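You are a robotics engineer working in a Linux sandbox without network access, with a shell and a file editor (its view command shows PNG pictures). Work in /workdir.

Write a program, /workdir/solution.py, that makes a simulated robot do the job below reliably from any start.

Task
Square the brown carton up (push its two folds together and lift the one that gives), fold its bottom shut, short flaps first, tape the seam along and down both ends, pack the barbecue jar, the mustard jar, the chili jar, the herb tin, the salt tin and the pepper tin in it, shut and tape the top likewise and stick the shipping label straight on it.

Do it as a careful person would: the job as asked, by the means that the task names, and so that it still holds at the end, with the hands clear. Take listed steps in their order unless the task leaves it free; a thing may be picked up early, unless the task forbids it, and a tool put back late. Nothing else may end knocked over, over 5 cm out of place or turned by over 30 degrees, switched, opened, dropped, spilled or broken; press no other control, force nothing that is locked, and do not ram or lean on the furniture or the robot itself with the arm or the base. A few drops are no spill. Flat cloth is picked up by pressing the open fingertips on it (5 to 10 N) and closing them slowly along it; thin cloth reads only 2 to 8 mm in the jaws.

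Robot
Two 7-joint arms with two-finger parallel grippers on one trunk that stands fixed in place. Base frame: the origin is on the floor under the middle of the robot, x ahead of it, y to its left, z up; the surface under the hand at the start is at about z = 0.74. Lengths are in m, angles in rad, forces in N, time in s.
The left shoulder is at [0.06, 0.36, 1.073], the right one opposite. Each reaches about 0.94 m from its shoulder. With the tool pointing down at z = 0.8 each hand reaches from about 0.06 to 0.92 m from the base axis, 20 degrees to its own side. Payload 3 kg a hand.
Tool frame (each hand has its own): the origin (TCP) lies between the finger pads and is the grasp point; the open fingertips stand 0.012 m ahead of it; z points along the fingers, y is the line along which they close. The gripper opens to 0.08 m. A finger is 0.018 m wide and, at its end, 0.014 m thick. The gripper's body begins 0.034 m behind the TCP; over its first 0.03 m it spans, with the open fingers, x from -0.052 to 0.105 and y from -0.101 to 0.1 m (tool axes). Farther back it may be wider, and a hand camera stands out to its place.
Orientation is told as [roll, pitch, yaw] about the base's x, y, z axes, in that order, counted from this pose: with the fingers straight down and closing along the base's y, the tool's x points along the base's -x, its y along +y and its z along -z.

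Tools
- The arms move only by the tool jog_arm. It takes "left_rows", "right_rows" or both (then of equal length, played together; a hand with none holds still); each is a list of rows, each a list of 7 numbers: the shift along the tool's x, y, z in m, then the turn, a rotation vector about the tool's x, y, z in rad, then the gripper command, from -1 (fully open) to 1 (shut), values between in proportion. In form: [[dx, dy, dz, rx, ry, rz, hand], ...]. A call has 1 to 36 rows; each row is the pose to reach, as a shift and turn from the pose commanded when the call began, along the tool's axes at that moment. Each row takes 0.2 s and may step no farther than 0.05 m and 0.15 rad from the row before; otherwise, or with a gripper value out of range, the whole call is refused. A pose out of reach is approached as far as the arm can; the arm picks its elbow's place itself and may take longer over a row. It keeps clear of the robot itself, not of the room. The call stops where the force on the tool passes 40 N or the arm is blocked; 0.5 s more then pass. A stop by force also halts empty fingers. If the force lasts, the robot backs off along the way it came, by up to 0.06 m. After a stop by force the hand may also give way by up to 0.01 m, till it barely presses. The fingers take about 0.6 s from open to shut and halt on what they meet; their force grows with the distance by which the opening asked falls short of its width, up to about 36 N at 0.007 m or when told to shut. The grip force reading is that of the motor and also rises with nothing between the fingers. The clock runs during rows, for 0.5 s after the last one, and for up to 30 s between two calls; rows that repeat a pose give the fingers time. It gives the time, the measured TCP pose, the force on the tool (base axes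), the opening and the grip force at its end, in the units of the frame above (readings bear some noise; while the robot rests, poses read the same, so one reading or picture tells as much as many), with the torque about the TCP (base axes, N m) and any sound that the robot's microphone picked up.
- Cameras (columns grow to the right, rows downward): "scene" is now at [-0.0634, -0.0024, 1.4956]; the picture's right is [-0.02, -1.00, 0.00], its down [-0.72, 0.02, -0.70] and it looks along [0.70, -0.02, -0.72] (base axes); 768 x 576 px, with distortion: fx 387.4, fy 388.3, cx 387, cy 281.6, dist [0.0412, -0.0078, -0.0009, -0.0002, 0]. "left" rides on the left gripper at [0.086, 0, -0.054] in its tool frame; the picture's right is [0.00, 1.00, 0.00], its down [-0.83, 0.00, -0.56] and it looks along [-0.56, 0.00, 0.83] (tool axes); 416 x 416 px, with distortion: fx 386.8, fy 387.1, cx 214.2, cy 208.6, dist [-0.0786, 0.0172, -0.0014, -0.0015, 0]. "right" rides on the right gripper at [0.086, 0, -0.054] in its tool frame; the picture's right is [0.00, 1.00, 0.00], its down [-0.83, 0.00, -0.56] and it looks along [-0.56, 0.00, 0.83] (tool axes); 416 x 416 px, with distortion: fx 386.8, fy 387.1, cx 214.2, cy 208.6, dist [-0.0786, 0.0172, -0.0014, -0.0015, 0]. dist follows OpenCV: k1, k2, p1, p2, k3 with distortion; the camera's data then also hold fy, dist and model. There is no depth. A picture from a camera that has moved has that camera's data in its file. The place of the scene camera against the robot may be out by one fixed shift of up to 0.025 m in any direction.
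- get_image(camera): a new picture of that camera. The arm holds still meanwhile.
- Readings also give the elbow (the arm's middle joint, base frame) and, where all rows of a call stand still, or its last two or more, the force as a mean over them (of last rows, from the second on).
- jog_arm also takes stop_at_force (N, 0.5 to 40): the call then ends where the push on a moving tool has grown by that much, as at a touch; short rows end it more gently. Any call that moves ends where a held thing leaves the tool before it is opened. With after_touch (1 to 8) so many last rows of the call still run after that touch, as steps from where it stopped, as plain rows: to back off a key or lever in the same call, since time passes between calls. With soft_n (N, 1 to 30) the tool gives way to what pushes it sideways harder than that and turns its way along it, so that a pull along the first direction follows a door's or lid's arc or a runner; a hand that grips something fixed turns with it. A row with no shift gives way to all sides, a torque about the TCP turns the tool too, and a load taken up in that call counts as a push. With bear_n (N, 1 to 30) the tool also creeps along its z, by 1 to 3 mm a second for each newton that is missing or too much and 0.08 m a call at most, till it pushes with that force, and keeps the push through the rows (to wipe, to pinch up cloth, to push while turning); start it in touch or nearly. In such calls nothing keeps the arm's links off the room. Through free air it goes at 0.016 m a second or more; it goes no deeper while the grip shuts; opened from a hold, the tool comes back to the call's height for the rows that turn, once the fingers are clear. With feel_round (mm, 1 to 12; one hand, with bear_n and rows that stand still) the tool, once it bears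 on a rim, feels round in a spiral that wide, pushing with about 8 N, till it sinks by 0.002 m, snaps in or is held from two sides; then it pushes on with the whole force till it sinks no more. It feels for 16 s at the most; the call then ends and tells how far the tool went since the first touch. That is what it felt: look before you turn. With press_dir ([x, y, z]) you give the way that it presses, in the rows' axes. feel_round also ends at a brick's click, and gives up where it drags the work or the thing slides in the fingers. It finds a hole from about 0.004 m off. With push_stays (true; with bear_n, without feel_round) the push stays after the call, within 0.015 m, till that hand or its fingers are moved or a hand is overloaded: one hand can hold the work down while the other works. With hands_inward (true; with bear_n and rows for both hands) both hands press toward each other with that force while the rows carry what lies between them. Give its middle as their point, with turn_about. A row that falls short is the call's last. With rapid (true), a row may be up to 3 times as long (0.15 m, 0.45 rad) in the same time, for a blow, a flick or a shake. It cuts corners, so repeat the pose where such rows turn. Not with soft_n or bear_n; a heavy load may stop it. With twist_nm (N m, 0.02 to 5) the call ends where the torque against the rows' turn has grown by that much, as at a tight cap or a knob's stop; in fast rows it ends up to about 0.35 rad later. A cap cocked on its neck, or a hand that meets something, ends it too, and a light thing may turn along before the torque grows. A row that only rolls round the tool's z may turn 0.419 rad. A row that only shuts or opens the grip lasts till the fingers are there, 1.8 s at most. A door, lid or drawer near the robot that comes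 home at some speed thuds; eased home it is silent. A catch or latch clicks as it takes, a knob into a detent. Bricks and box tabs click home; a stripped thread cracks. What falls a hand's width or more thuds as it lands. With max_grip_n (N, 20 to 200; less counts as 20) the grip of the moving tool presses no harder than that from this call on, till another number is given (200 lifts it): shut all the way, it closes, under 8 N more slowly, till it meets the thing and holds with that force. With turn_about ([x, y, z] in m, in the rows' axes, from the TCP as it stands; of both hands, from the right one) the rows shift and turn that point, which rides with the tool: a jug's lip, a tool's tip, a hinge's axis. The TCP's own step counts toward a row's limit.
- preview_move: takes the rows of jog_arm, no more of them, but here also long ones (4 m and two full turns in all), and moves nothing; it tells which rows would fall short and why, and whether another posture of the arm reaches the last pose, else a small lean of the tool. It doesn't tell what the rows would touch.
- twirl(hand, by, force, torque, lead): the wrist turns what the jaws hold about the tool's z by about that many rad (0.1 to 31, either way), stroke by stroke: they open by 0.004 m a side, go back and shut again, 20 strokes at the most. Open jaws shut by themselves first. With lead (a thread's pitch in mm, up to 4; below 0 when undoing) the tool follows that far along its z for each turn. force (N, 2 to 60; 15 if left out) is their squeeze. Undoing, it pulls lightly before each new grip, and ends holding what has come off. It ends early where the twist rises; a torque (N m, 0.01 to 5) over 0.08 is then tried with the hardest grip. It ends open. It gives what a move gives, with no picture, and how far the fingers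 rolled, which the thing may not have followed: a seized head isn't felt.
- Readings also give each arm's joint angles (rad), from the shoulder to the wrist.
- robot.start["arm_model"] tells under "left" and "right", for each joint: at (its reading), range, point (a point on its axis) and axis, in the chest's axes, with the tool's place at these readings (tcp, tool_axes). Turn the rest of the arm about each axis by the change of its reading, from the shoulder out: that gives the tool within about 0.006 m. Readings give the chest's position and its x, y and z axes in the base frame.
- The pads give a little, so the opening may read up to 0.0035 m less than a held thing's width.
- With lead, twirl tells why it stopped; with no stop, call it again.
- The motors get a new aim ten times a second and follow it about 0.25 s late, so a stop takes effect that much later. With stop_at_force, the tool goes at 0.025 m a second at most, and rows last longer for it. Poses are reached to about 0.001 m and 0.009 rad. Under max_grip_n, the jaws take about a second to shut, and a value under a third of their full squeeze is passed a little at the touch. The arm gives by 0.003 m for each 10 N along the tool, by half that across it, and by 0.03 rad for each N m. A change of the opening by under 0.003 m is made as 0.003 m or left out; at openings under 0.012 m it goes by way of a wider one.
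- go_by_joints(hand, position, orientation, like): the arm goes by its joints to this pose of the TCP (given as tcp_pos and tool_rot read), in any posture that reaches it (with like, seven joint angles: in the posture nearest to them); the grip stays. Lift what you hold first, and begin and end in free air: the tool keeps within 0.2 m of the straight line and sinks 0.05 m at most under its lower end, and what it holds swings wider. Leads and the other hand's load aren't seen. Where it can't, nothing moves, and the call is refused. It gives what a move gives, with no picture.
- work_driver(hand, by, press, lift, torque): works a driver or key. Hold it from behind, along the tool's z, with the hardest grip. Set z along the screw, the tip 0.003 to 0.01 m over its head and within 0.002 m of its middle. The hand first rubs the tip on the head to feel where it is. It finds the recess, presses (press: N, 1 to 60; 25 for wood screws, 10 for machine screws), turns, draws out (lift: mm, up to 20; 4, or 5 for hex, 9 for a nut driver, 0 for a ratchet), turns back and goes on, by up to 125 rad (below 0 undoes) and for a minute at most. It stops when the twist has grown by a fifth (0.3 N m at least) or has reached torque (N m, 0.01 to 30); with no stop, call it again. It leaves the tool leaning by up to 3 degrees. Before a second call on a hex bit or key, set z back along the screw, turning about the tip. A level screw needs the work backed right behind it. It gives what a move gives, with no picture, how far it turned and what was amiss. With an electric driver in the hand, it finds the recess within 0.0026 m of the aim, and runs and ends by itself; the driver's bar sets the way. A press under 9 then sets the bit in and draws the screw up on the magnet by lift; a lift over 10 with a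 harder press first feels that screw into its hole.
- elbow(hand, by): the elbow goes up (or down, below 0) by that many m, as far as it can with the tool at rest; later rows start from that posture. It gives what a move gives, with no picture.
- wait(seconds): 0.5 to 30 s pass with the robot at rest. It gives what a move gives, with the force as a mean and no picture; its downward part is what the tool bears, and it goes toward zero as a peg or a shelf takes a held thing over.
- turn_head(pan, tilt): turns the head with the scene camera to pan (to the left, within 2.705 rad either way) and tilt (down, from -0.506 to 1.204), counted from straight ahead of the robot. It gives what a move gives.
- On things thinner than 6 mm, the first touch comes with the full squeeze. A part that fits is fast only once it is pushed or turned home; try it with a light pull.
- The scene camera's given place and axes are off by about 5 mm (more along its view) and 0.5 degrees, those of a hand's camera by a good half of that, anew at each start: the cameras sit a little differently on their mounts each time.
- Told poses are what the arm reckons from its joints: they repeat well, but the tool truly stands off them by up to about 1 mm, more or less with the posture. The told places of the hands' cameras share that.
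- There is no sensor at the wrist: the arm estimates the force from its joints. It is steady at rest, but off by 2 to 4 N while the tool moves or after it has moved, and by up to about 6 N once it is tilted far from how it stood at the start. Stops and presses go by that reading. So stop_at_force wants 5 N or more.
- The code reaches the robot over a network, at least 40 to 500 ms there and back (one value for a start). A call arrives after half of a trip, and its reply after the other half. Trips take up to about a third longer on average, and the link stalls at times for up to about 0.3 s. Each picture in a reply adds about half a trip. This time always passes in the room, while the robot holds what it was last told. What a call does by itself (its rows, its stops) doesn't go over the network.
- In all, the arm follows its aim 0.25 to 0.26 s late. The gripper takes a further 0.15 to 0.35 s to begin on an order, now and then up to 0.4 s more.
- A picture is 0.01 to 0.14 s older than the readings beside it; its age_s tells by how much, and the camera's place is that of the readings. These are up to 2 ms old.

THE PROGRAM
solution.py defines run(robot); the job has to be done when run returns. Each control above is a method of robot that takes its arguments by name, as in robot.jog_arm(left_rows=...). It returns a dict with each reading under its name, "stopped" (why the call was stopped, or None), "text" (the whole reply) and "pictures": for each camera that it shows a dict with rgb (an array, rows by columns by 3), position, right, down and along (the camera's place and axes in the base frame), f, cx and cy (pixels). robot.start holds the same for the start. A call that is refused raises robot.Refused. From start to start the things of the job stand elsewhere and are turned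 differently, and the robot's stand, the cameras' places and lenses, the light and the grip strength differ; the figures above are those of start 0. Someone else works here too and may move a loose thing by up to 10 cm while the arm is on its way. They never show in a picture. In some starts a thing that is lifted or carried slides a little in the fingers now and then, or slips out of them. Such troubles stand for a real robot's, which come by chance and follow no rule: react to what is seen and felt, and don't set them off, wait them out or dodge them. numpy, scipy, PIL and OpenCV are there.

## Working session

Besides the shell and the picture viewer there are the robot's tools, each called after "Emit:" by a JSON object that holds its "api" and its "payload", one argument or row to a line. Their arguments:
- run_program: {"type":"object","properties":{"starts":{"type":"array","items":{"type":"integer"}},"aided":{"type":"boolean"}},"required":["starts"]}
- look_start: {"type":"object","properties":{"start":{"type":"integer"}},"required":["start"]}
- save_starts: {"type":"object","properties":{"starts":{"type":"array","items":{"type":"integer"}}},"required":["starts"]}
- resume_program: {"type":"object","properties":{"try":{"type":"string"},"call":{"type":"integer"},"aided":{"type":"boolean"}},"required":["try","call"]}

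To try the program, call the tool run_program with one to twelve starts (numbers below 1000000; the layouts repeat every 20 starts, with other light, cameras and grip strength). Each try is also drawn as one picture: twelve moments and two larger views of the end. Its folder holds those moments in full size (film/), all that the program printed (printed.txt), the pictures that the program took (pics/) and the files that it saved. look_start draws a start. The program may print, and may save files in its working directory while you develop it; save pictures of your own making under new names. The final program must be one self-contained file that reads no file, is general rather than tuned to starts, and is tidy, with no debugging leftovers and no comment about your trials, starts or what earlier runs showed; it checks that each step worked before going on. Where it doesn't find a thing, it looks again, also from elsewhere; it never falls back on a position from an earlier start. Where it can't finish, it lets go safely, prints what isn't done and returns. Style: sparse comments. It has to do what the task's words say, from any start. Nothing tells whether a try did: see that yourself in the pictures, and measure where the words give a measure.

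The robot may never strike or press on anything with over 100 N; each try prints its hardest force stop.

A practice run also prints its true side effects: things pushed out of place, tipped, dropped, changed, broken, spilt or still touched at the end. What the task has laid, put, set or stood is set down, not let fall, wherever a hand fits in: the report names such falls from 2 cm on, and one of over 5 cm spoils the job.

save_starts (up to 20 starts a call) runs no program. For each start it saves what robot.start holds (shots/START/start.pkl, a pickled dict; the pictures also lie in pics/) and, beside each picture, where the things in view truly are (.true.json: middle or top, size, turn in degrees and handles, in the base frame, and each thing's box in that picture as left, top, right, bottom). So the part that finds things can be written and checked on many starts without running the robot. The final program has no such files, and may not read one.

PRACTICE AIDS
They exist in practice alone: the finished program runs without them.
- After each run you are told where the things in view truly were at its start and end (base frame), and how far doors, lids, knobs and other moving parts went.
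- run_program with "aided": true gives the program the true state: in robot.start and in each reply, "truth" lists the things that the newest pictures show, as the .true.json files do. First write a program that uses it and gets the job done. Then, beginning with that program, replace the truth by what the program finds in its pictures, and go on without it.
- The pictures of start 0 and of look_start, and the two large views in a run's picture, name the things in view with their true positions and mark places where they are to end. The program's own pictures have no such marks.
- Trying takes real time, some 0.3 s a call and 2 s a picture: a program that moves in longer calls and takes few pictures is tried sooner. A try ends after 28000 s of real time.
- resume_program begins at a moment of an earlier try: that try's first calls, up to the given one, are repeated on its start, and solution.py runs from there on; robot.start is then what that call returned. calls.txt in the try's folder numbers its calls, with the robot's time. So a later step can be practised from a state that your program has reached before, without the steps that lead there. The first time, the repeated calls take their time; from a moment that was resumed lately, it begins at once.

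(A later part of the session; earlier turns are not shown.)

```bash
cd /workdir && cat src/28_view.py src/29_shapes.py src/30_eyes.py
```

```text
# Log of red and of blue over green, with the table as white: under glare, in full; the tolerance; the brightness.
COLOURS = {"white": ((0.0, 0.03), (0.03, -0.04), 0.08, (0.5, 9)),
           "dark": ((0.02, 0.0), (-0.06, 0.1), 0.1, (0, 0.52)),
           "card": ((0.16, -0.23), (0.27, -0.42), 0.075, (0.05, 1.15)),
           "tape": ((0.33, -0.5), (0.44, -0.85), 0.09, (0.2, 1.2)),
           "barbecue jar": ((0.2, 0.02), (0.6, -0.11), 0.11, (0.1, 0.66)),
           "mustard jar": ((0.2, -0.95), (0.26, -2.2), 0.13, (0.4, 9)),
           "chili jar": ((0.75, -0.03), (1.35, -0.35), 0.18, (0.35, 9)),
           "herb tin": ((-0.22, -0.13), (-0.68, -0.5), 0.14, (0.15, 1.1)),
           "salt tin": ((-0.2, 0.3), (-0.55, 0.65), 0.15, (0.25, 9))}
COLOURS["pepper tin"], COLOURS["red"] = COLOURS["dark"], COLOURS["chili jar"]


def lattice(*spans):
    return np.stack(np.meshgrid(*spans, indexing="ij"), -1).reshape(-1, len(spans)).astype(float)


def about(middle, reach, step):
    return middle + np.arange(-round(reach / step), round(reach / step) + 1) * step


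def ring(s, l, z, r, degrees=range(0, 360, 15)):
    return np.array([(s + r * cos(a), l + r * sin(a), z) for a in degrees])


def whiteness(rgb):
    """The colour of the table, which is the brightest wide thing in view."""
    pixels = np.asarray(rgb, float).reshape(-1, 3)
    pixels = pixels[pixels[:, 2] >= np.percentile(pixels[:, 2], 75)]
    unclipped = pixels[pixels.max(axis=1) < 250]
    tint = np.median(unclipped if len(unclipped) > 500 else pixels, axis=0)
    return tint * np.median(pixels[:, 2]) / tint[2]


class View:
    """One picture without its distortion; hidden holds the corners of convex things that block the sight."""

    def __init__(self, picture, white, shift, hidden=()):
        self.focal, self.centre = vec(picture["f"], picture["fy"]), vec(picture["cx"], picture["cy"])
        self.axes = np.array([picture[k] for k in ("right", "down", "along")], float)
        self.origin = np.array(picture["position"], float) + shift @ self.axes
        K = np.vstack([np.c_[np.diag(self.focal), self.centre], Z])
        rgb = np.asarray(picture["rgb"], np.float32)
        full = cv2.undistort(np.dstack([rgb, np.ones_like(rgb[..., 0])]), K, np.array(picture["dist"], float))
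        self.rgb = cv2.GaussianBlur(full[..., :3], (0, 0), 0.8) / white.astype(np.float32) + 0.01
        self.tint = np.log(self.rgb[..., [0, 2]] / self.rgb[..., 1:2])
        self.seen = cv2.erode((full[..., 3] > 0.99) * (1 - self.cover(hidden)), np.ones((5, 5)), borderValue=0)
        self.layers, self.on_hand = {}, len(hidden) > 0

    def project(self, points):
        q = (points - self.origin) @ self.axes.T
        return q[..., :2] / np.maximum(q[..., 2:], 0.02) * self.focal + self.centre

    def cover(self, parts):
        mask = np.zeros(self.rgb.shape[:2], np.uint8)
        for part in parts:
            cv2.fillConvexPoly(mask, cv2.convexHull(self.project(part).round().astype(np.int32)), 1)
        return mask

    def layer(self, colours):
        """How well each pixel has one of the colours, from 0 to 1."""
        if colours not in self.layers:
            light, likes = self.rgb.max(axis=2), []
            for name in colours.split(", "):
                a, b, tolerance, (low, high) = COLOURS[name]
                line, off = np.subtract(b, a), self.tint - a
                off = np.linalg.norm(off - np.clip(off @ line / (line @ line), 0, 1)[..., None] * line, axis=2)
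                lit = np.clip(np.minimum(light - low, high - light) / 0.1 + 0.5, 0, 1) if low else np.clip((high - light) / 0.1 + 0.5, 0, 1)
                likes.append(lit / (1 + (off / np.hypot(tolerance, 0.01 / light)) ** 6))
            self.layers[colours] = np.max(likes, axis=0).astype(np.float32)
        return self.layers[colours]

    def pick(self, image, pixels):
        u, v = pixels.round().astype(int).T
        return image[np.clip(v, 0, image.shape[0] - 1), np.clip(u, 0, image.shape[1] - 1)].T

    def read(self, colours, points):
        """The layer at points in space; NaN where they are out of sight."""
        pixels = self.project(points)
        return np.where(self.pick(self.seen, pixels), self.pick(self.layer(colours), pixels), np.nan)

    def outline(self, parts):
        """Points on the rim of what the parts cover, as weights of their corners, and the rim's outward normals."""
        corners, first, mixes, normals = self.project(np.vstack(parts)), 0, [], []
        for part in parts:
            hull = first + cv2.convexHull(corners[first:first + len(part)].astype(np.float32), returnPoints=False).ravel()
            first += len(part)
            for i, j in zip(hull, np.roll(hull, -1)):
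                du, dv = corners[j] - corners[i]
                length = math.hypot(du, dv)
                n = math.ceil(min(length, 900) / 5) if length > 0.7 else 0
                mix = np.zeros((n, len(corners)))
                mix[:, j] = (np.arange(n) + 0.5) / max(n, 1)
                mix[:, i] = 1 - mix[:, j]
                mixes.append(mix)
                normals += [(dv / length, -du / length) for _ in range(n)]
        mix, normals = np.vstack(mixes), np.array(normals).reshape(-1, 2)
        beside = mix @ corners + 2.5 * normals
        keep = self.pick(self.cover(parts) * self.seen, beside) == 0
        return mix[keep], normals[keep]

    def edges(self, colours, pixels, normals, reach):
        """How far along each normal the colour ends, and how clearly."""
        if not len(pixels):
            return np.zeros((2, 0))
        steps = np.arange(-reach - 4, reach + 5)
        u, v = (pixels[:, None] + steps[:, None] * normals[:, None]).astype(np.float32).transpose(2, 0, 1)
        like, seen, rgb = (cv2.remap(image, u, v, cv2.INTER_LINEAR) for image in (self.layer(colours), self.seen, self.rgb))
        drop = np.maximum(like[:, :-8] + like[:, 2:-6] - like[:, 6:-2] - like[:, 8:], 0) / 2 * seen[:, 8:] * seen[:, :-8]
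        slope = np.linalg.norm(rgb[:, 2:] - rgb[:, :-2], axis=2)[:, 2:-2]
        k = np.argmax(drop * np.sqrt(slope[:, 1:-1]) / (1 + (steps[4:-4] / reach) ** 2), axis=1)
        rows = np.arange(len(k))
        a, b, c = (slope[rows, k + i] for i in range(3))
        return k - reach + np.clip((c - a) / np.maximum(2 * (2 * b - a - c), 1e-3), -1, 1), drop[rows, k]


def fit(views, colours, shape, start, spread, reaches=(24, 12, 6, 3)):
    """Changes the numbers of a shape till its outline lies on the colour's edges; also gives the share that does."""
    q, spread = np.array(start, float), np.array(spread, float)
    for reach in np.repeat(reaches, 2):
        parts = shape(*q)
        corners = np.array([np.vstack(parts)] + [np.vstack(shape(*(q + d))) for d in np.diag(spread * 0.01)])
        rows = []
        for view in views:
            mix, normals = view.outline(parts)
            pixels = mix @ view.project(corners)
            rates = ((pixels[1:] - pixels[0]) * normals).sum(axis=2).T / 0.01
            rows.append(np.column_stack([*view.edges(colours, pixels[0], normals, reach), view.pick(view.seen, pixels[0]), rates]))
        rows = np.vstack(rows)
        (gaps, clear, seen), rates, step = rows.T[:3], rows[:, 3:], np.zeros(len(q))
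        for scale in (reach, reach / 2, reach / 4):
            weight = (seen * clear ** 2 / (1 + ((gaps - rates @ step) / scale) ** 2) ** 2 / scale ** 2)[:, None] * rates
            step = np.linalg.solve(weight.T @ rates + np.eye(len(q)), weight.T @ gaps + (start - q) / spread)
        q += step * spread
    return q, seen @ ((clear > 0.3) & (abs(gaps - rates @ step) < 2)) / max(seen.sum(), 0.4 * len(seen), 10)


def locate(marks, spots):
    """The best of the spots (x, y, heading) for marks of (view, colours, wanted or not, points), and its score up to 1."""
    c, s = (f(np.radians(spots[:, 2:])) for f in (np.cos, np.sin))
    scores = []
    for view, colours, wanted, points in marks:
        a, b, z = points.T
        like = view.read(colours, np.stack([spots[:, :1] + a * c - b * s, spots[:, 1:2] + a * s + b * c, TABLE + z + 0 * c], -1))
        scores.append(np.nan_to_num(like if wanted else 1 - like, nan=0.3).mean(axis=1))
    score = np.prod(scores, axis=0) ** (2 / len(marks))
    best = (score >= score.max() * 0.97) & (np.linalg.norm(spots[:, :2] - spots[score.argmax(), :2], axis=1) < 0.03)
    return Place(*spots[best].mean(axis=0)), float(score.max())


def fit_at(views, colours, shape, place, rest, spread, reaches=(24, 12, 6, 3)):
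    return fit(views, colours, shape, (*place.key(), *rest), (0.03, 0.03, 8, *spread), reaches)


def search(views, colours, shape, guess, rest=(), spread=(), reach=0.14, turns=30, margin=0.01):
    """Fits a shape of (x, y, heading, *rest) at the guess or, failing that, anywhere within reach of it."""
    near = fit_at(views, colours, shape, guess, rest, spread)
    if near[1] > 0.75:
        return near
    marks, parts = [], shape(*guess.key(), *rest)
    for view in views:
        mix, normals = view.outline(parts)
        some = slice(None, None, len(mix) // 40 + 1)
        for wanted, by in ((True, -margin), (False, margin)):
            points = mix[some] @ np.vstack(parts) + normals[some] @ view.axes[:2] * by
            marks.append((view, colours, wanted, np.column_stack([*guess.local(points), points[:, 2] - TABLE])))
    spots = lattice(about(guess.x, reach, margin), about(guess.y, reach, margin), about(guess.heading, turns, 10))
    far = fit_at(views, colours, shape, locate(marks, spots)[0], rest, spread, (12, 6, 3))
    return near if near[1] >= far[1] else far


PAD_OUTLINE = np.array([(x, y, 9.6) for x, y in ((8.2, 30), (8.2, -0.5), (0.2, -0.6), (-4, -0.5), (-7.6, 0.3), (-14, 2.8),
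                                                  (-29, 9.1), (-29, 40))]) / 1000  # as the hand's camera sees it
FINGER = lattice((-0.012, 0.012), (-0.001, 0.03), (-0.03, 0.013))
TABLE_DEPTH, TABLE_HALF = 0.7, 0.7


def both(half):
    return -half, half


def flat_shape(x, y, heading):
    return [Place(x, y, heading).world(lattice(both(0.1362), both(FOLD - 0.002), (0.001, 0.0115)))]


def walls(*along):
    """Corners of the four walls, which meet at their inner faces."""
    return np.vstack([lattice(both(HALF_L + a), both(HALF_W + CARD - a), along) for a in (0, CARD)])


def tube_shape(x, y, heading, lean):
    l, z, s = walls(*both(0.1362)).T
    return [Place(x, y, heading).world(np.c_[s, l + z * sin(lean), z + HALF_W + CARD])]


def box_shape(top, x, y, heading, skew, *flaps):
    """The flaps are the left and the right long one, then the far and the near short one."""
    parts = [walls(-top, -0.003)]
    long, short = (HALF_W, 0.002, HALF_L - 0.0025), (HALF_L, 0.0062, HALF_W - 0.0025)
    for inward, (off, below, half), deg in zip((-Y, Y, -X, X), (long, long, short, short), flaps):
        frame = [Z * cos(deg) + inward * sin(deg), Z * sin(deg) - inward * cos(deg), np.cross(Z, inward)]
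        parts.append(lattice((0, 0.0857), both(CARD / 2), both(half)) @ frame - inward * (off + CARD / 2) - Z * below)
    return [Place(x, y, heading, top).world(part + part[:, 1:2] * X * sin(skew)) for part in parts]


def gun_shape(x, y, heading):
    """The red parts: the roll's hub and the handle."""
    gun = Place(x, y, heading)
    return [gun.world(ring(0.0897, 0.026, 0.058, 0.0352)), gun.world(lattice((-0.095, 0.032), both(0.0104), (0.014, 0.046)))]


def label_shape(z, x, y, heading):
    return [Place(x, y, heading).world(lattice(both(LABEL_L / 2), both(LABEL_W / 2), [z]))]


def table_shape(x, y, heading):
    return [Place(x, y, heading).world(lattice((0, TABLE_DEPTH), both(TABLE_HALF), (-0.025, 0)))]


def finger_shape(p, R, w, outline):
    return [p + (outline + Y * w / 2) * (1, s, 1) @ R.T for s in (1, -1)]


class Eyes:
    """Finds things in views; each finder gives None for a thing that it doesn't see."""

    def __init__(self, bot):
        self.bot = bot
        self.white, self.shifts = {}, {camera: [] for camera in ("scene", *HANDS)}

    def look(self, *cameras):
        return [self.view(camera) for camera in cameras]

    def view(self, camera, gauge=None):
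        """The camera's true place is gauged on the outline of something known: a hand's on its open fingertips."""
        bot, hidden = self.bot, []
        picture = bot.call("get_image", camera=camera)["pictures"][camera]
        white, shifts = self.white.setdefault(camera, whiteness(picture["rgb"])), self.shifts[camera]
        if camera in HANDS:
            pose = bot.pos(camera), bot.rot(camera), bot.width(camera)
            hidden = finger_shape(*pose, FINGER)
            if pose[2] > 0.074 and len(shifts) < 9:
                gauge = "dark", finger_shape(*pose, PAD_OUTLINE), (0.004, 0.004, 0.006)
        if gauge:
            colours, parts, spread = gauge
            raw = View(picture, white, np.zeros(3))
            shift, share = fit([raw], colours, lambda *by: [part - by @ raw.axes for part in parts], (0, 0, 0), spread)
            if share > 0.3 and norm(shift / spread) < 4:
                shifts.append((share, *shift))
        best = sorted(shifts)[len(shifts) // 2:] or [(0, 0, 0, 0)]
        return View(picture, white, np.median(best, axis=0)[1:], hidden)

    def gauged_scene(self, flat):
        return self.view("scene", ("card", flat_shape(*flat.key()), (0.012, 0.012, 0.012)))

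    def table(self, views, guess):
        q, share = search(views, "white", table_shape, guess, reach=0.2, turns=20, margin=0.02)
        return Place(*q) if share > 0.25 else None

    def flat(self, views, guess):
        q, share = search(views, "card", flat_shape, guess, reach=0.3, turns=40, margin=0.02)
        return Place(*q) if share > 0.5 else None

    def tube(self, views, guess):
        q, share = search(views, "card", tube_shape, guess, [0], [8])
        return Place(*q[:3]) if share > 0.45 and abs(q[3]) < 15 else None

    def box(self, views, guess):
        """Where the outline doesn't fit the flaps that are expected, other angles are tried for each."""
        def fitted(how, place, flaps):
            return how(views, "card, tape", partial(box_shape, guess.top), place, (0, *flaps), (2, *(15 if a < 88 else 1 for a in flaps)))

        q, share = fitted(search, guess, guess.flaps)
        for k, deg in lattice(range(4), (-60, 0, 45, 90)) if share < 0.75 else ():
            other = fitted(fit_at, Place(*q[:3]), np.where(np.arange(4) == k, deg, q[4:]))
            if other[1] > share + 0.03:
                q, share = other
        return Place(*q[:3], guess.top, q[4:]) if share > 0.55 else None

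    def gun(self, views, guess, reach=0.16):
        q, share = search(views, "red", gun_shape, guess, reach=reach, turns=90)
        return Place(*q) if share > 0.55 else None

    def label(self, views, guess, z=FEEDER, reach=0.16):
        q, share = search(views, "white", partial(label_shape, z), guess, reach=reach, turns=50, margin=0.008)
        return Place(*q) if share > 0.5 else None

    def leaflet(self, views, guess):
        """By the drawings on it; gives the middle of its lower edge."""
        def on_sheet(drawings, offsets):
            return np.array([((up + a) * sin(30), l + b, (up + a) * cos(30)) for l, up in drawings for a, b in offsets])

        drawings = (0.104, 0.048), (-0.103, 0.06), (0.053, 0.14), (0.154, 0.223), (-0.154, 0.227)
        paper = (0.17, 0.05), (0.035, 0.05), (-0.035, 0.05), (-0.175, 0.05), (-0.15, 0.135), (0.1, -0.005), (-0.1, -0.005)
        marks = [(views[0], "card, tape", True, on_sheet(drawings, lattice(about(0, 0.018, 0.018), about(0, 0.024, 0.024)))),
                 (views[0], "white", True, on_sheet(paper, lattice(both(0.006), both(0.006))))]
        place, score = locate(marks, lattice(about(guess.x, 0.2, 0.008), about(guess.y, 0.3, 0.01), about(guess.heading, 30, 5)))
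        return place if score > 0.6 else None

    def item(self, views, name, spots, base=0.0):
        """By its lid, at one of the spots; the lid's far rim tells it from the body, which has the same colour."""
        view, z = views[0], base + ITEMS[name]
        away = np.degrees(np.arctan2(*(spots - view.origin[:2]).T[::-1]))
        lid = np.vstack([ring(0, 0, z, 0.019, range(0, 360, 30)), ring(0, 0, z, 0.008, range(0, 360, 90))])
        place, score = locate([(view, name, True, lid), (view, name, False, ring(0, 0, z, 0.032, range(-105, 106, 15)))], np.c_[spots, away])
        q, share = fit([view], name, lambda x, y: [ring(x, y, TABLE + z, 0.0247)], (place.x, place.y), (0.005, 0.005), (6, 3))
        return Place(*q) if score > 0.55 and share > 0.3 else None

    def taped(self, views, points):
        """The share of the points that show tape in some view."""
        return np.mean(np.fmax.reduce([view.read("tape", points) for view in views]) > 0.3)
```

```bash
cd /workdir && cat src/35_tape.py && sed -n 1,330p src/40_job.py
```

```text
class TapeRun:
    """One strip: up the far wall, back along the seam and down the near wall.

    A key is (s, z, rise, force, facing): the roller's place, the handle's rise, the push and the degrees by
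    which the pressed face's normal is turned from up. The faces are placed by the force that they give."""

    END = HALF_L + CARD
    TAIL = 0.046

    def __init__(self, bot, box):
        self.bot, self.box = bot, box
        self.proud = {90: 0.0, 0: 0.0, -90: 0.0}
        self.key = self.free = None

    def normal(self, facing):
        return Z * cos(facing) + self.box.d * sin(facing)

    def give(self, rise, facing):
        lever = np.cross(gun_pose(self.box, 0, 0, rise)[1] @ ROLLER, self.normal(facing))
        return 0.0004 + 0.0004 * abs(sin(facing)) + 0.03 * norm(lever) ** 2

    def pose(self, s, z, rise, force, facing):
        s += np.interp(s, [-0.1, 0.1], [-self.proud[-90], self.proud[90]])
        return moved(gun_pose(self.box, s, z + self.proud[0], rise), -self.normal(facing) * force * self.give(rise, facing))

    def roll(self, *keys):
        self.bot.play({"right": [self.pose(*k) for k in blend([self.key, *keys], (0.008, 0.006, 3, 2, 23))]})
        self.key = keys[-1]

    def settle(self, slack=1.8):
        _, _, rise, force, facing = self.key
        for _ in range(6):
            felt = (self.bot.force("right") - self.free) @ self.normal(facing)
            if abs(felt - force) < slack:
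                return
            self.proud[facing] += np.clip(0.8 * (felt - force) * self.give(rise, facing), -0.005, 0.005)
            self.roll(self.key)
        raise Trouble("the roller doesn't find the carton")

    def start(self):
        bot, wall = self.bot, self.END + ROLLER_R
        self.key = (wall + 0.012, -self.TAIL, 88, 0, 90)
        bot.travel(right=self.pose(wall + 0.012, 0.03, 85, 0, 90))
        bot.settle("right", 0.0, 1)  # turns the shoulder out of the handle's way
        bot.go(right=self.pose(*self.key), step=0.02)
        self.free = bot.force("right")
        self.roll((wall, -self.TAIL, 90, 5, 90))
        self.settle(2.8)
        self.roll((wall, -0.002, 90, 5, 90), (wall - 0.01, ROLLER_R + 0.002, 88, 0, 45), (self.END - 0.009, ROLLER_R + 0.002, 84, 0, 0))
        self.free = np.r_[self.free[:2], min(self.free[2], bot.force("right")[2])]
        self.roll((self.END - 0.009, ROLLER_R, 84, 7, 0))
        self.settle()
        self.roll((self.END - 0.03, ROLLER_R, 80, 7, 0))
        self.settle()

    def along(self):
        for s, rise in ((0.085, 58), (0.02, 48), (-0.05, 44), (0.015 - self.END, 42)):
            self.roll((s, ROLLER_R, rise, 7, 0))
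            self.settle()

    def finish(self):
        """The roller comes off the edge before it presses again; it would wedge on it otherwise."""
        bot, wall = self.bot, -self.END - ROLLER_R
        self.roll((-self.END, ROLLER_R, 38, 7, 0), (wall - 0.003, 0.002, 30, 0, -45), (wall - 0.007, -0.012, 25, 0, -90))
        self.free = bot.force("right")
        self.roll((wall, -0.012, 25, 6, -90))
        self.settle()
        for z in (-0.03, -self.TAIL):
            self.roll((wall, z, 24, 7, -90))
            self.settle()
        bot.heard("snap")
        for rise in (46, 52, 57, 62):
            self.roll((wall, -self.TAIL, rise, 5, -90))
            if bot.heard("snap"):
                break
        p = bot.p["right"] - self.box.d * 0.025
        bot.go(right=[p, p - self.box.side * 0.05 + Z * 0.11], step=0.025)


class Job:
    """Every step looks first and can be taken up again after a trouble."""

    GRASP_DEPTH = 0.005
    HOVER = TABLE + 0.22

    def __init__(self, robot):
        self.bot = Bot(robot)
        self.eyes = Eyes(self.bot)
        self.shoulder = self.bot.arm["left"].point[1, :2]
        self.items, self.packed = {}, []
        self.table = self.leaflet = self.flat = self.site = self.box = self.gun = self.gun_home = self.label = None
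        self.held = None

    def steps(self):
        return [("find the things", self.find_things),
                ("clear the work place", self.clear_site),
                ("square the carton up", self.square),
                ("stand the carton on its head", self.stand_up),
                ("turn the carton to the work place", self.line_up),
                ("fold the bottom shut", partial(self.shut, 112)),
                ("tape the bottom", self.tape),
                ("put the tape gun back", self.tidy_gun),
                ("turn the carton upright", self.flip),
                ("open the top flaps", self.open_top),
                *(("pack the " + name, partial(self.pack, name)) for name in ITEMS),
                ("fold the top shut", partial(self.shut, 103)),
                ("tape the top", self.tape),
                ("put the tape gun back again", self.tidy_gun),
                ("stick the label on", self.stick_label),
                ("take the hands away", self.park)]

    def attempt(self, name, step):
        for _ in range(4):
            try:
                step()
                return True
            except (Trouble, self.bot.robot.Refused) as trouble:
                print("%s: %s" % (name, trouble))
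            try:
                self.let_go()
            except (Trouble, self.bot.robot.Refused) as trouble:
                print("letting go: %s" % trouble)
        return False

    def let_go(self):
        """Puts down what the hands hold and lifts them clear."""
        bot = self.bot
        bot.sync(*HANDS)
        if self.held and bot.width("left") > 0.04:
            p, R = self.held
            bot.rise(p[2] + 0.18, ["left"])
            bot.travel((p + Z * 0.18, R))
            self.set_down(p, R)
        self.held = None
        armed = self.gun_home and bot.w["right"] == SHUT and bot.width("right") > 0.014
        hands = ["left"] if armed else HANDS
        bot.go(**{h: [(None, None, min(bot.width(h) + 0.02, OPEN))] * 2 for h in hands})
        bot.shift(**{h: (Z - bot.R[h][:, 2]) * 0.03 for h in hands}, step=0.02, may_stop=True)
        bot.rise(TABLE + 0.3, hands)
        if armed:
            roller = bot.p["right"] + bot.R["right"] @ ROLLER
            bot.shift(right=self.box.d * 0.02 * np.sign(self.box.local(roller)[0]), may_stop=True)
            bot.shift(right=Z * max(self.box.at(z=0.07)[2] - roller[2], 0))
            self.return_gun()

    # Finding things

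    def park(self):
        self.bot.rise(1.06)
        self.bot.travel((vec(0.3, 0.5, 1.13), down()), (vec(0.3, -0.5, 1.13), down()))

    def seek(self, what, guess, stand, cameras, see, close=0.04):
        """Looks from a stand over the thing till it is where it was expected; else from higher up, then with the head."""
        for _ in range(4):
            stand(guess)
            found = see(self.eyes.look(*cameras), guess)
            if found and found.gap(guess) < close:
                return found
            if not found:
                self.bot.shift(**{h: Z * 0.12 for h in cameras}, may_stop=True)
                found = see(self.eyes.look(*cameras), guess)
            if not found:
                self.park()
                found = see(self.eyes.look("scene"), guess)
            guess = found or guess
        raise Trouble("can't find " + what)

    def survey(self, what, see):
        """With the head, turned another way each time that it sees nothing."""
        for pan, tilt in ((0, 0.85), (0.3, 0.95), (-0.3, 0.95)):
            self.bot.call("turn_head", pan=pan, tilt=tilt)
            found = see(self.eyes.look("scene"))
            if found:
                return found
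        raise Trouble("can't find " + what)

    def find_things(self):
        eyes = self.eyes
        self.park()
        self.flat = self.survey("the carton", lambda views: eyes.flat(views, Place(0.52, 0)))
        self.find_flat()
        self.park()
        views = [eyes.gauged_scene(self.flat)]

        def find(what, see):
            return see(views) or self.survey(what, see)

        table = self.table = find("the table", lambda v: eyes.table(v, Place(self.flat.x - 0.2, self.flat.y - 0.05)))
        self.gun = find("the tape gun", lambda v: eyes.gun(v, Place(*table.at(0.25, -0.3)[:2]), 0.3))
        self.leaflet = find("the leaflet", lambda v: eyes.leaflet(v, Place(*table.at(0.5)[:2])))
        beside_gun = Place(*self.gun.at(0.08, -0.17)[:2])
        self.label = eyes.label(views, beside_gun) or beside_gun
        self.items = {name: find("the " + name, lambda v: eyes.item(v, name, self.item_spots())).xy for name in ITEMS}

        x = float(np.clip(min(max(table.x + 0.22, 0.5), self.leaflet.x - 0.225), 0.46, 0.57))
        y = float(np.clip(self.flat.y, np.interp(x, [0.46, 0.51, 0.53, 0.57], [-0.02, -0.06, -0.06, -0.03]), 0.03))
        self.site = Place(x, y, 28 - (x - 0.52) * 140 - (y + 0.03) * 70)  # where both arms reach every side

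    def find_flat(self):
        def stand(flat):
            self.bot.rise(1.0)
            self.bot.travel(*((vec(flat.x - 0.15, flat.y + s * 0.14, 1.07), down(), OPEN) for s in (1, -1)))

        self.flat = self.seek("the flat carton", self.flat, stand, HANDS, self.eyes.flat, 0.06)

    def stand_over(self, box, lateral=0.165, up=0.216):
        if box.heading > 60:
            box, up = Place(box.x, box.y, 0, box.top), up + 0.06
        self.bot.rise(box.at(z=up - 0.1)[2])
        self.bot.travel(*((box.at(0, s * lateral, up), axes(-Z, s * box.side), OPEN) for s in (1, -1)))

    def stand_beside(self, box):
        self.bot.travel(right=(box.at(0, -0.27, 0.2), turn(box.d, 12) @ axes(-Z, -box.side), OPEN))

    def find_tube(self):
        self.box = self.seek("the squared carton", self.box, partial(self.stand_over, lateral=0.2, up=0.36), HANDS, self.eyes.tube)

    def find_box(self, flaps=None, cameras=HANDS):
        box = self.box
        box = Place(*box.key(), box.top, box.flaps if flaps is None else flaps)
        self.box = self.seek("the carton", box, self.stand_over if cameras == HANDS else self.stand_beside, cameras, self.eyes.box)

    def find_gun(self):
        def stand(gun):
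            self.bot.rise(self.HOVER, ["right"])
            self.bot.travel(right=(gun.at(0, 0, 0.25), down(gun.heading), 0.06))

        self.gun = self.seek("the tape gun", self.gun, stand, ["right"], self.eyes.gun)

    def find_label(self):
        def stand(label):
            self.bot.rise(self.HOVER, ["right"])
            self.bot.travel(right=(label.at(-0.04, 0, FEEDER + 0.18), down(label.heading), 0.06))

        self.label = self.seek("the label", self.label, stand, ["right"], self.eyes.label)

    def item_spots(self):
        spots = self.table.world(lattice(np.arange(0, TABLE_DEPTH, 0.005), np.arange(-0.3, TABLE_HALF, 0.005), [0]))[:, :2]
        return spots[self.gun.local(spots)[1] > 0.1]

    def find_item(self, name, leans):
        """Also notes where its neighbours are."""
        spots = self.item_spots()

        def see(views, _):
            for other in set(self.items) - {name, *self.packed}:
                found = self.eyes.item(views, other, spots[np.linalg.norm(spots - self.items[other], axis=1) < 0.13])
                if found and views[0].on_hand:
                    self.items[other] = found.xy
            return self.eyes.item(views, name, spots)

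        self.items[name] = self.seek("the " + name, Place(*self.items[name]), lambda place: self.hover(name, place.xy, leans),
                                     ["left"], see).xy

    # Jars and tins

    def drag_path(self):
        """The flat carton goes clear of the gun first, then straight and level with the work place."""
        y = max(self.flat.y, self.gun.at(0.089, 0.03)[1] + 0.054 + FOLD + 0.07)
        keys = [self.flat.key(), (self.flat.x, y, self.flat.heading), (self.site.x, y, 0)]
        return [self.flat] + [Place(*k) for k in blend(keys, (0.012, 0.012, 3))]

    def in_the_way(self, p, spare=0.0):
        """Whether an item at p (or at each of them) would be hit by the carton or by a hand that works on it."""
        s, l = self.site.local(p)
        hit = (np.hypot(s, l) < 0.275 + spare) | ((abs(s) < 0.08 + spare) & (abs(l) < 0.35 + spare))
        if self.box is None:
            for flat in self.drag_path():
                s, l = flat.local(p)
                hit |= np.hypot(np.maximum(abs(s) - 0.134, 0), np.maximum(abs(l) - FOLD, 0)) < 0.042 + spare
            hit |= (abs(s) < 0.14 + spare) & (abs(l) < FOLD + 0.10 + spare)
            hit |= (abs(s) < 0.06 + spare) & (abs(l) < FOLD + 0.175 + spare)
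        return hit

    def others(self, name):
        return np.array([p for n, p in self.items.items() if n != name and n not in self.packed]).reshape(-1, 2)

    def free_spot(self, name):
        spots = self.table.world(lattice(np.arange(0.06, TABLE_DEPTH - 0.1, 0.01), np.arange(0, TABLE_HALF - 0.06, 0.01), [0]))[:, :2]
        reach = np.linalg.norm(spots - self.shoulder, axis=1)
        s, l = self.leaflet.local(spots)
        spots = spots[(reach > 0.35) & (reach < 0.74) & ((s < -0.07) | (l > 0.29)) & ~self.in_the_way(spots, 0.012)]
        room = np.linalg.norm(spots[:, None] - self.others(name), axis=2).min(axis=1, initial=1.0)
        if not (room > 0.08).any():
            raise Trouble("no room to set the %s aside" % name)
        cost = np.linalg.norm(spots - self.items[name], axis=1) + 5 * np.maximum(0.1 - room, 0) + (room <= 0.08)
        return spots[np.argmin(cost)]

    def grasp_point(self, name, p):
        return np.r_[p, TABLE + ITEMS[name] - self.GRASP_DEPTH]

    def grasp(self, name, p, leans, like=-50):
        """How much room the hand lacks at an item at p, and the yaw and lean at which it lacks least."""
        rest = [(q, TABLE + ITEMS[n]) for n, q in self.items.items() if n != name and n not in self.packed]
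        bearing = math.degrees(math.atan2(*(p - self.shoulder)[::-1]))

        def lack(yaw, lean):
            R = down(yaw) @ turn(Y, -lean)
            points = self.grasp_point(name, p) + HAND_POINTS @ R.T
            gaps = [np.hypot(np.maximum(np.linalg.norm(points[:, :2] - q, axis=1) - 0.026, 0),
                             np.maximum(points[:, 2] - top, 0)).min() for q, top in rest]
            s, l = self.leaflet.local(points)
            gaps.append(np.maximum(0.577 * (points[:, 2] - TABLE) - s, abs(l) - 0.21).min() - 0.012)
            if self.box is not None:
                s, l = self.box.local(points)
                gaps.append(np.maximum(abs(s) - 0.2, abs(l) - 0.165).min())
            reach = norm(p - 0.21 * R[:2, 2] - self.shoulder)
            return max(0.008 - min(gaps), 0) + max(0.325 - reach, reach - 0.78, 0)

        options = [(lack(yaw, lean), yaw, lean) for yaw in bearing + np.arange(-170, 81, 10) for lean in leans]
        return min(options, key=lambda o: 2e4 * o[0] + abs(o[1] - like) + 5 * abs(o[2]))

    def hover(self, name, p, leans):
        _, yaw, lean = self.grasp(name, p, leans)
        self.bot.rise(self.HOVER, ["left"])
        self.bot.travel((np.r_[p, self.HOVER], down(yaw) @ turn(Y, -lean), 0.076))
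        return yaw, lean

    def pick(self, name, leans):
        bot = self.bot
        yaw, lean = self.hover(name, self.items[name], leans)
        p = self.grasp_point(name, self.items[name])
        bot.go(p + Z * 0.03)
        bot.go(p, stop_at_force=10)
        bot.grip(SHUT)
        if not 0.043 < bot.width("left") < 0.056:
            raise Trouble("missed the " + name)
        self.held = p, bot.R["left"]
        return yaw, lean

    def set_down(self, p, R):
        """Lowers what the left hand holds till it stands, and lets go."""
        bot = self.bot
        bot.go((p + Z * 0.018, R), step=0.03)
        bot.go(p - Z * 0.003, step=0.003, stop_at_force=6, may_stop=True)
        bot.grip(max(bot.width("left"), 0.049) + 0.009)
        self.held = None
        bot.go([bot.p["left"] + Z * 0.02 - R[:, 1] * R[2, 1] * 0.02, np.r_[p[:2] - R[:2, 2] * 0.03, self.HOVER]])

    def set_aside(self, name):
        leans = range(-25, 26, 5)
        self.find_item(name, leans)
        spot = self.free_spot(name)
        yaw, lean = self.pick(name, leans)
        start = self.bot.p["left"]
        R = down(self.grasp(name, spot, [lean], yaw)[1]) @ turn(Y, -lean)
        way = start[:2] + np.linspace(0, 1, 30)[:, None] * (spot - start[:2])
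        crowded = np.linalg.norm(way[:, None] - self.others(name), axis=2).min(initial=1.0) < 0.1
        lift = Z * (0.09 if crowded else 0.025)
        end = np.r_[spot, start[2]]
        self.bot.go([start + lift] * 2 + [(end + lift, R)] * 2, step=0.03)
        self.items[name] = spot
        self.set_down(end, R)

    def awkward(self, name):
        return self.grasp(name, self.items[name], [packing_lean(name)])[0] > 0.004

    def clear_site(self):
        for name in sorted(self.items, key=lambda n: -self.items[n][1]):
            if self.in_the_way(self.items[name]) or self.awkward(name):
                self.set_aside(name)

    def is_packed(self, name):
        """Whether the left hand's camera sees it standing in the carton."""
        inside = self.box.world(lattice(about(0, 0.099, 0.003), about(0, 0.063, 0.003), [0]))[:, :2]
        return self.eyes.item(self.eyes.look("left"), name, inside, 0.006) is not None

    def pack(self, name):
        bot, leans = self.bot, [packing_lean(name)]
        self.stand_beside(self.box)
        self.find_item(name, leans)
        if self.awkward(name):
            self.set_aside(name)
            self.find_item(name, leans)
        self.pick(name, leans)
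        high = TABLE + 0.17 + ITEMS[name]
        bot.rise(high, ["left"])
        self.find_box(cameras=["right"])
        p, R = packing(self.box, name, self.GRASP_DEPTH)
        bot.travel((np.r_[p[:2], high], R))
        self.set_down(p, R)
        if not self.is_packed(name):
            raise Trouble("it doesn't stand in the carton")
        self.packed.append(name)

    # The carton

    def drag(self):
        bot, path = self.bot, self.drag_path()
        if path[0].gap(path[-1]) < 0.01 and abs(path[0].heading) < 4:
            return
        left, right = ([(flat.at(0, s * 0.11, z + 0.009), axes(-Z, s * flat.side), 0.03) for flat in path]
                       for s, z in ((1, 0.0107), (-1, 0.0137)))
        bot.travel(raised(left[0], 0.16), raised(right[0], 0.16))
        bot.go(raised(left[0], 0.012), raised(right[0], 0.012))
        bot.go([left[0]] * 2 + left, [right[0]] * 2 + right, step=0.006)
        self.flat = path[-1]
        self.find_flat()
        if self.flat.gap(path[-1]) > 0.025 or abs(self.flat.heading) > 8:
            raise Trouble("the carton didn't come along")

    def square(self):
        bot, self.box = self.bot, None
        self.find_flat()
        self.drag()
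        flat = self.flat
```

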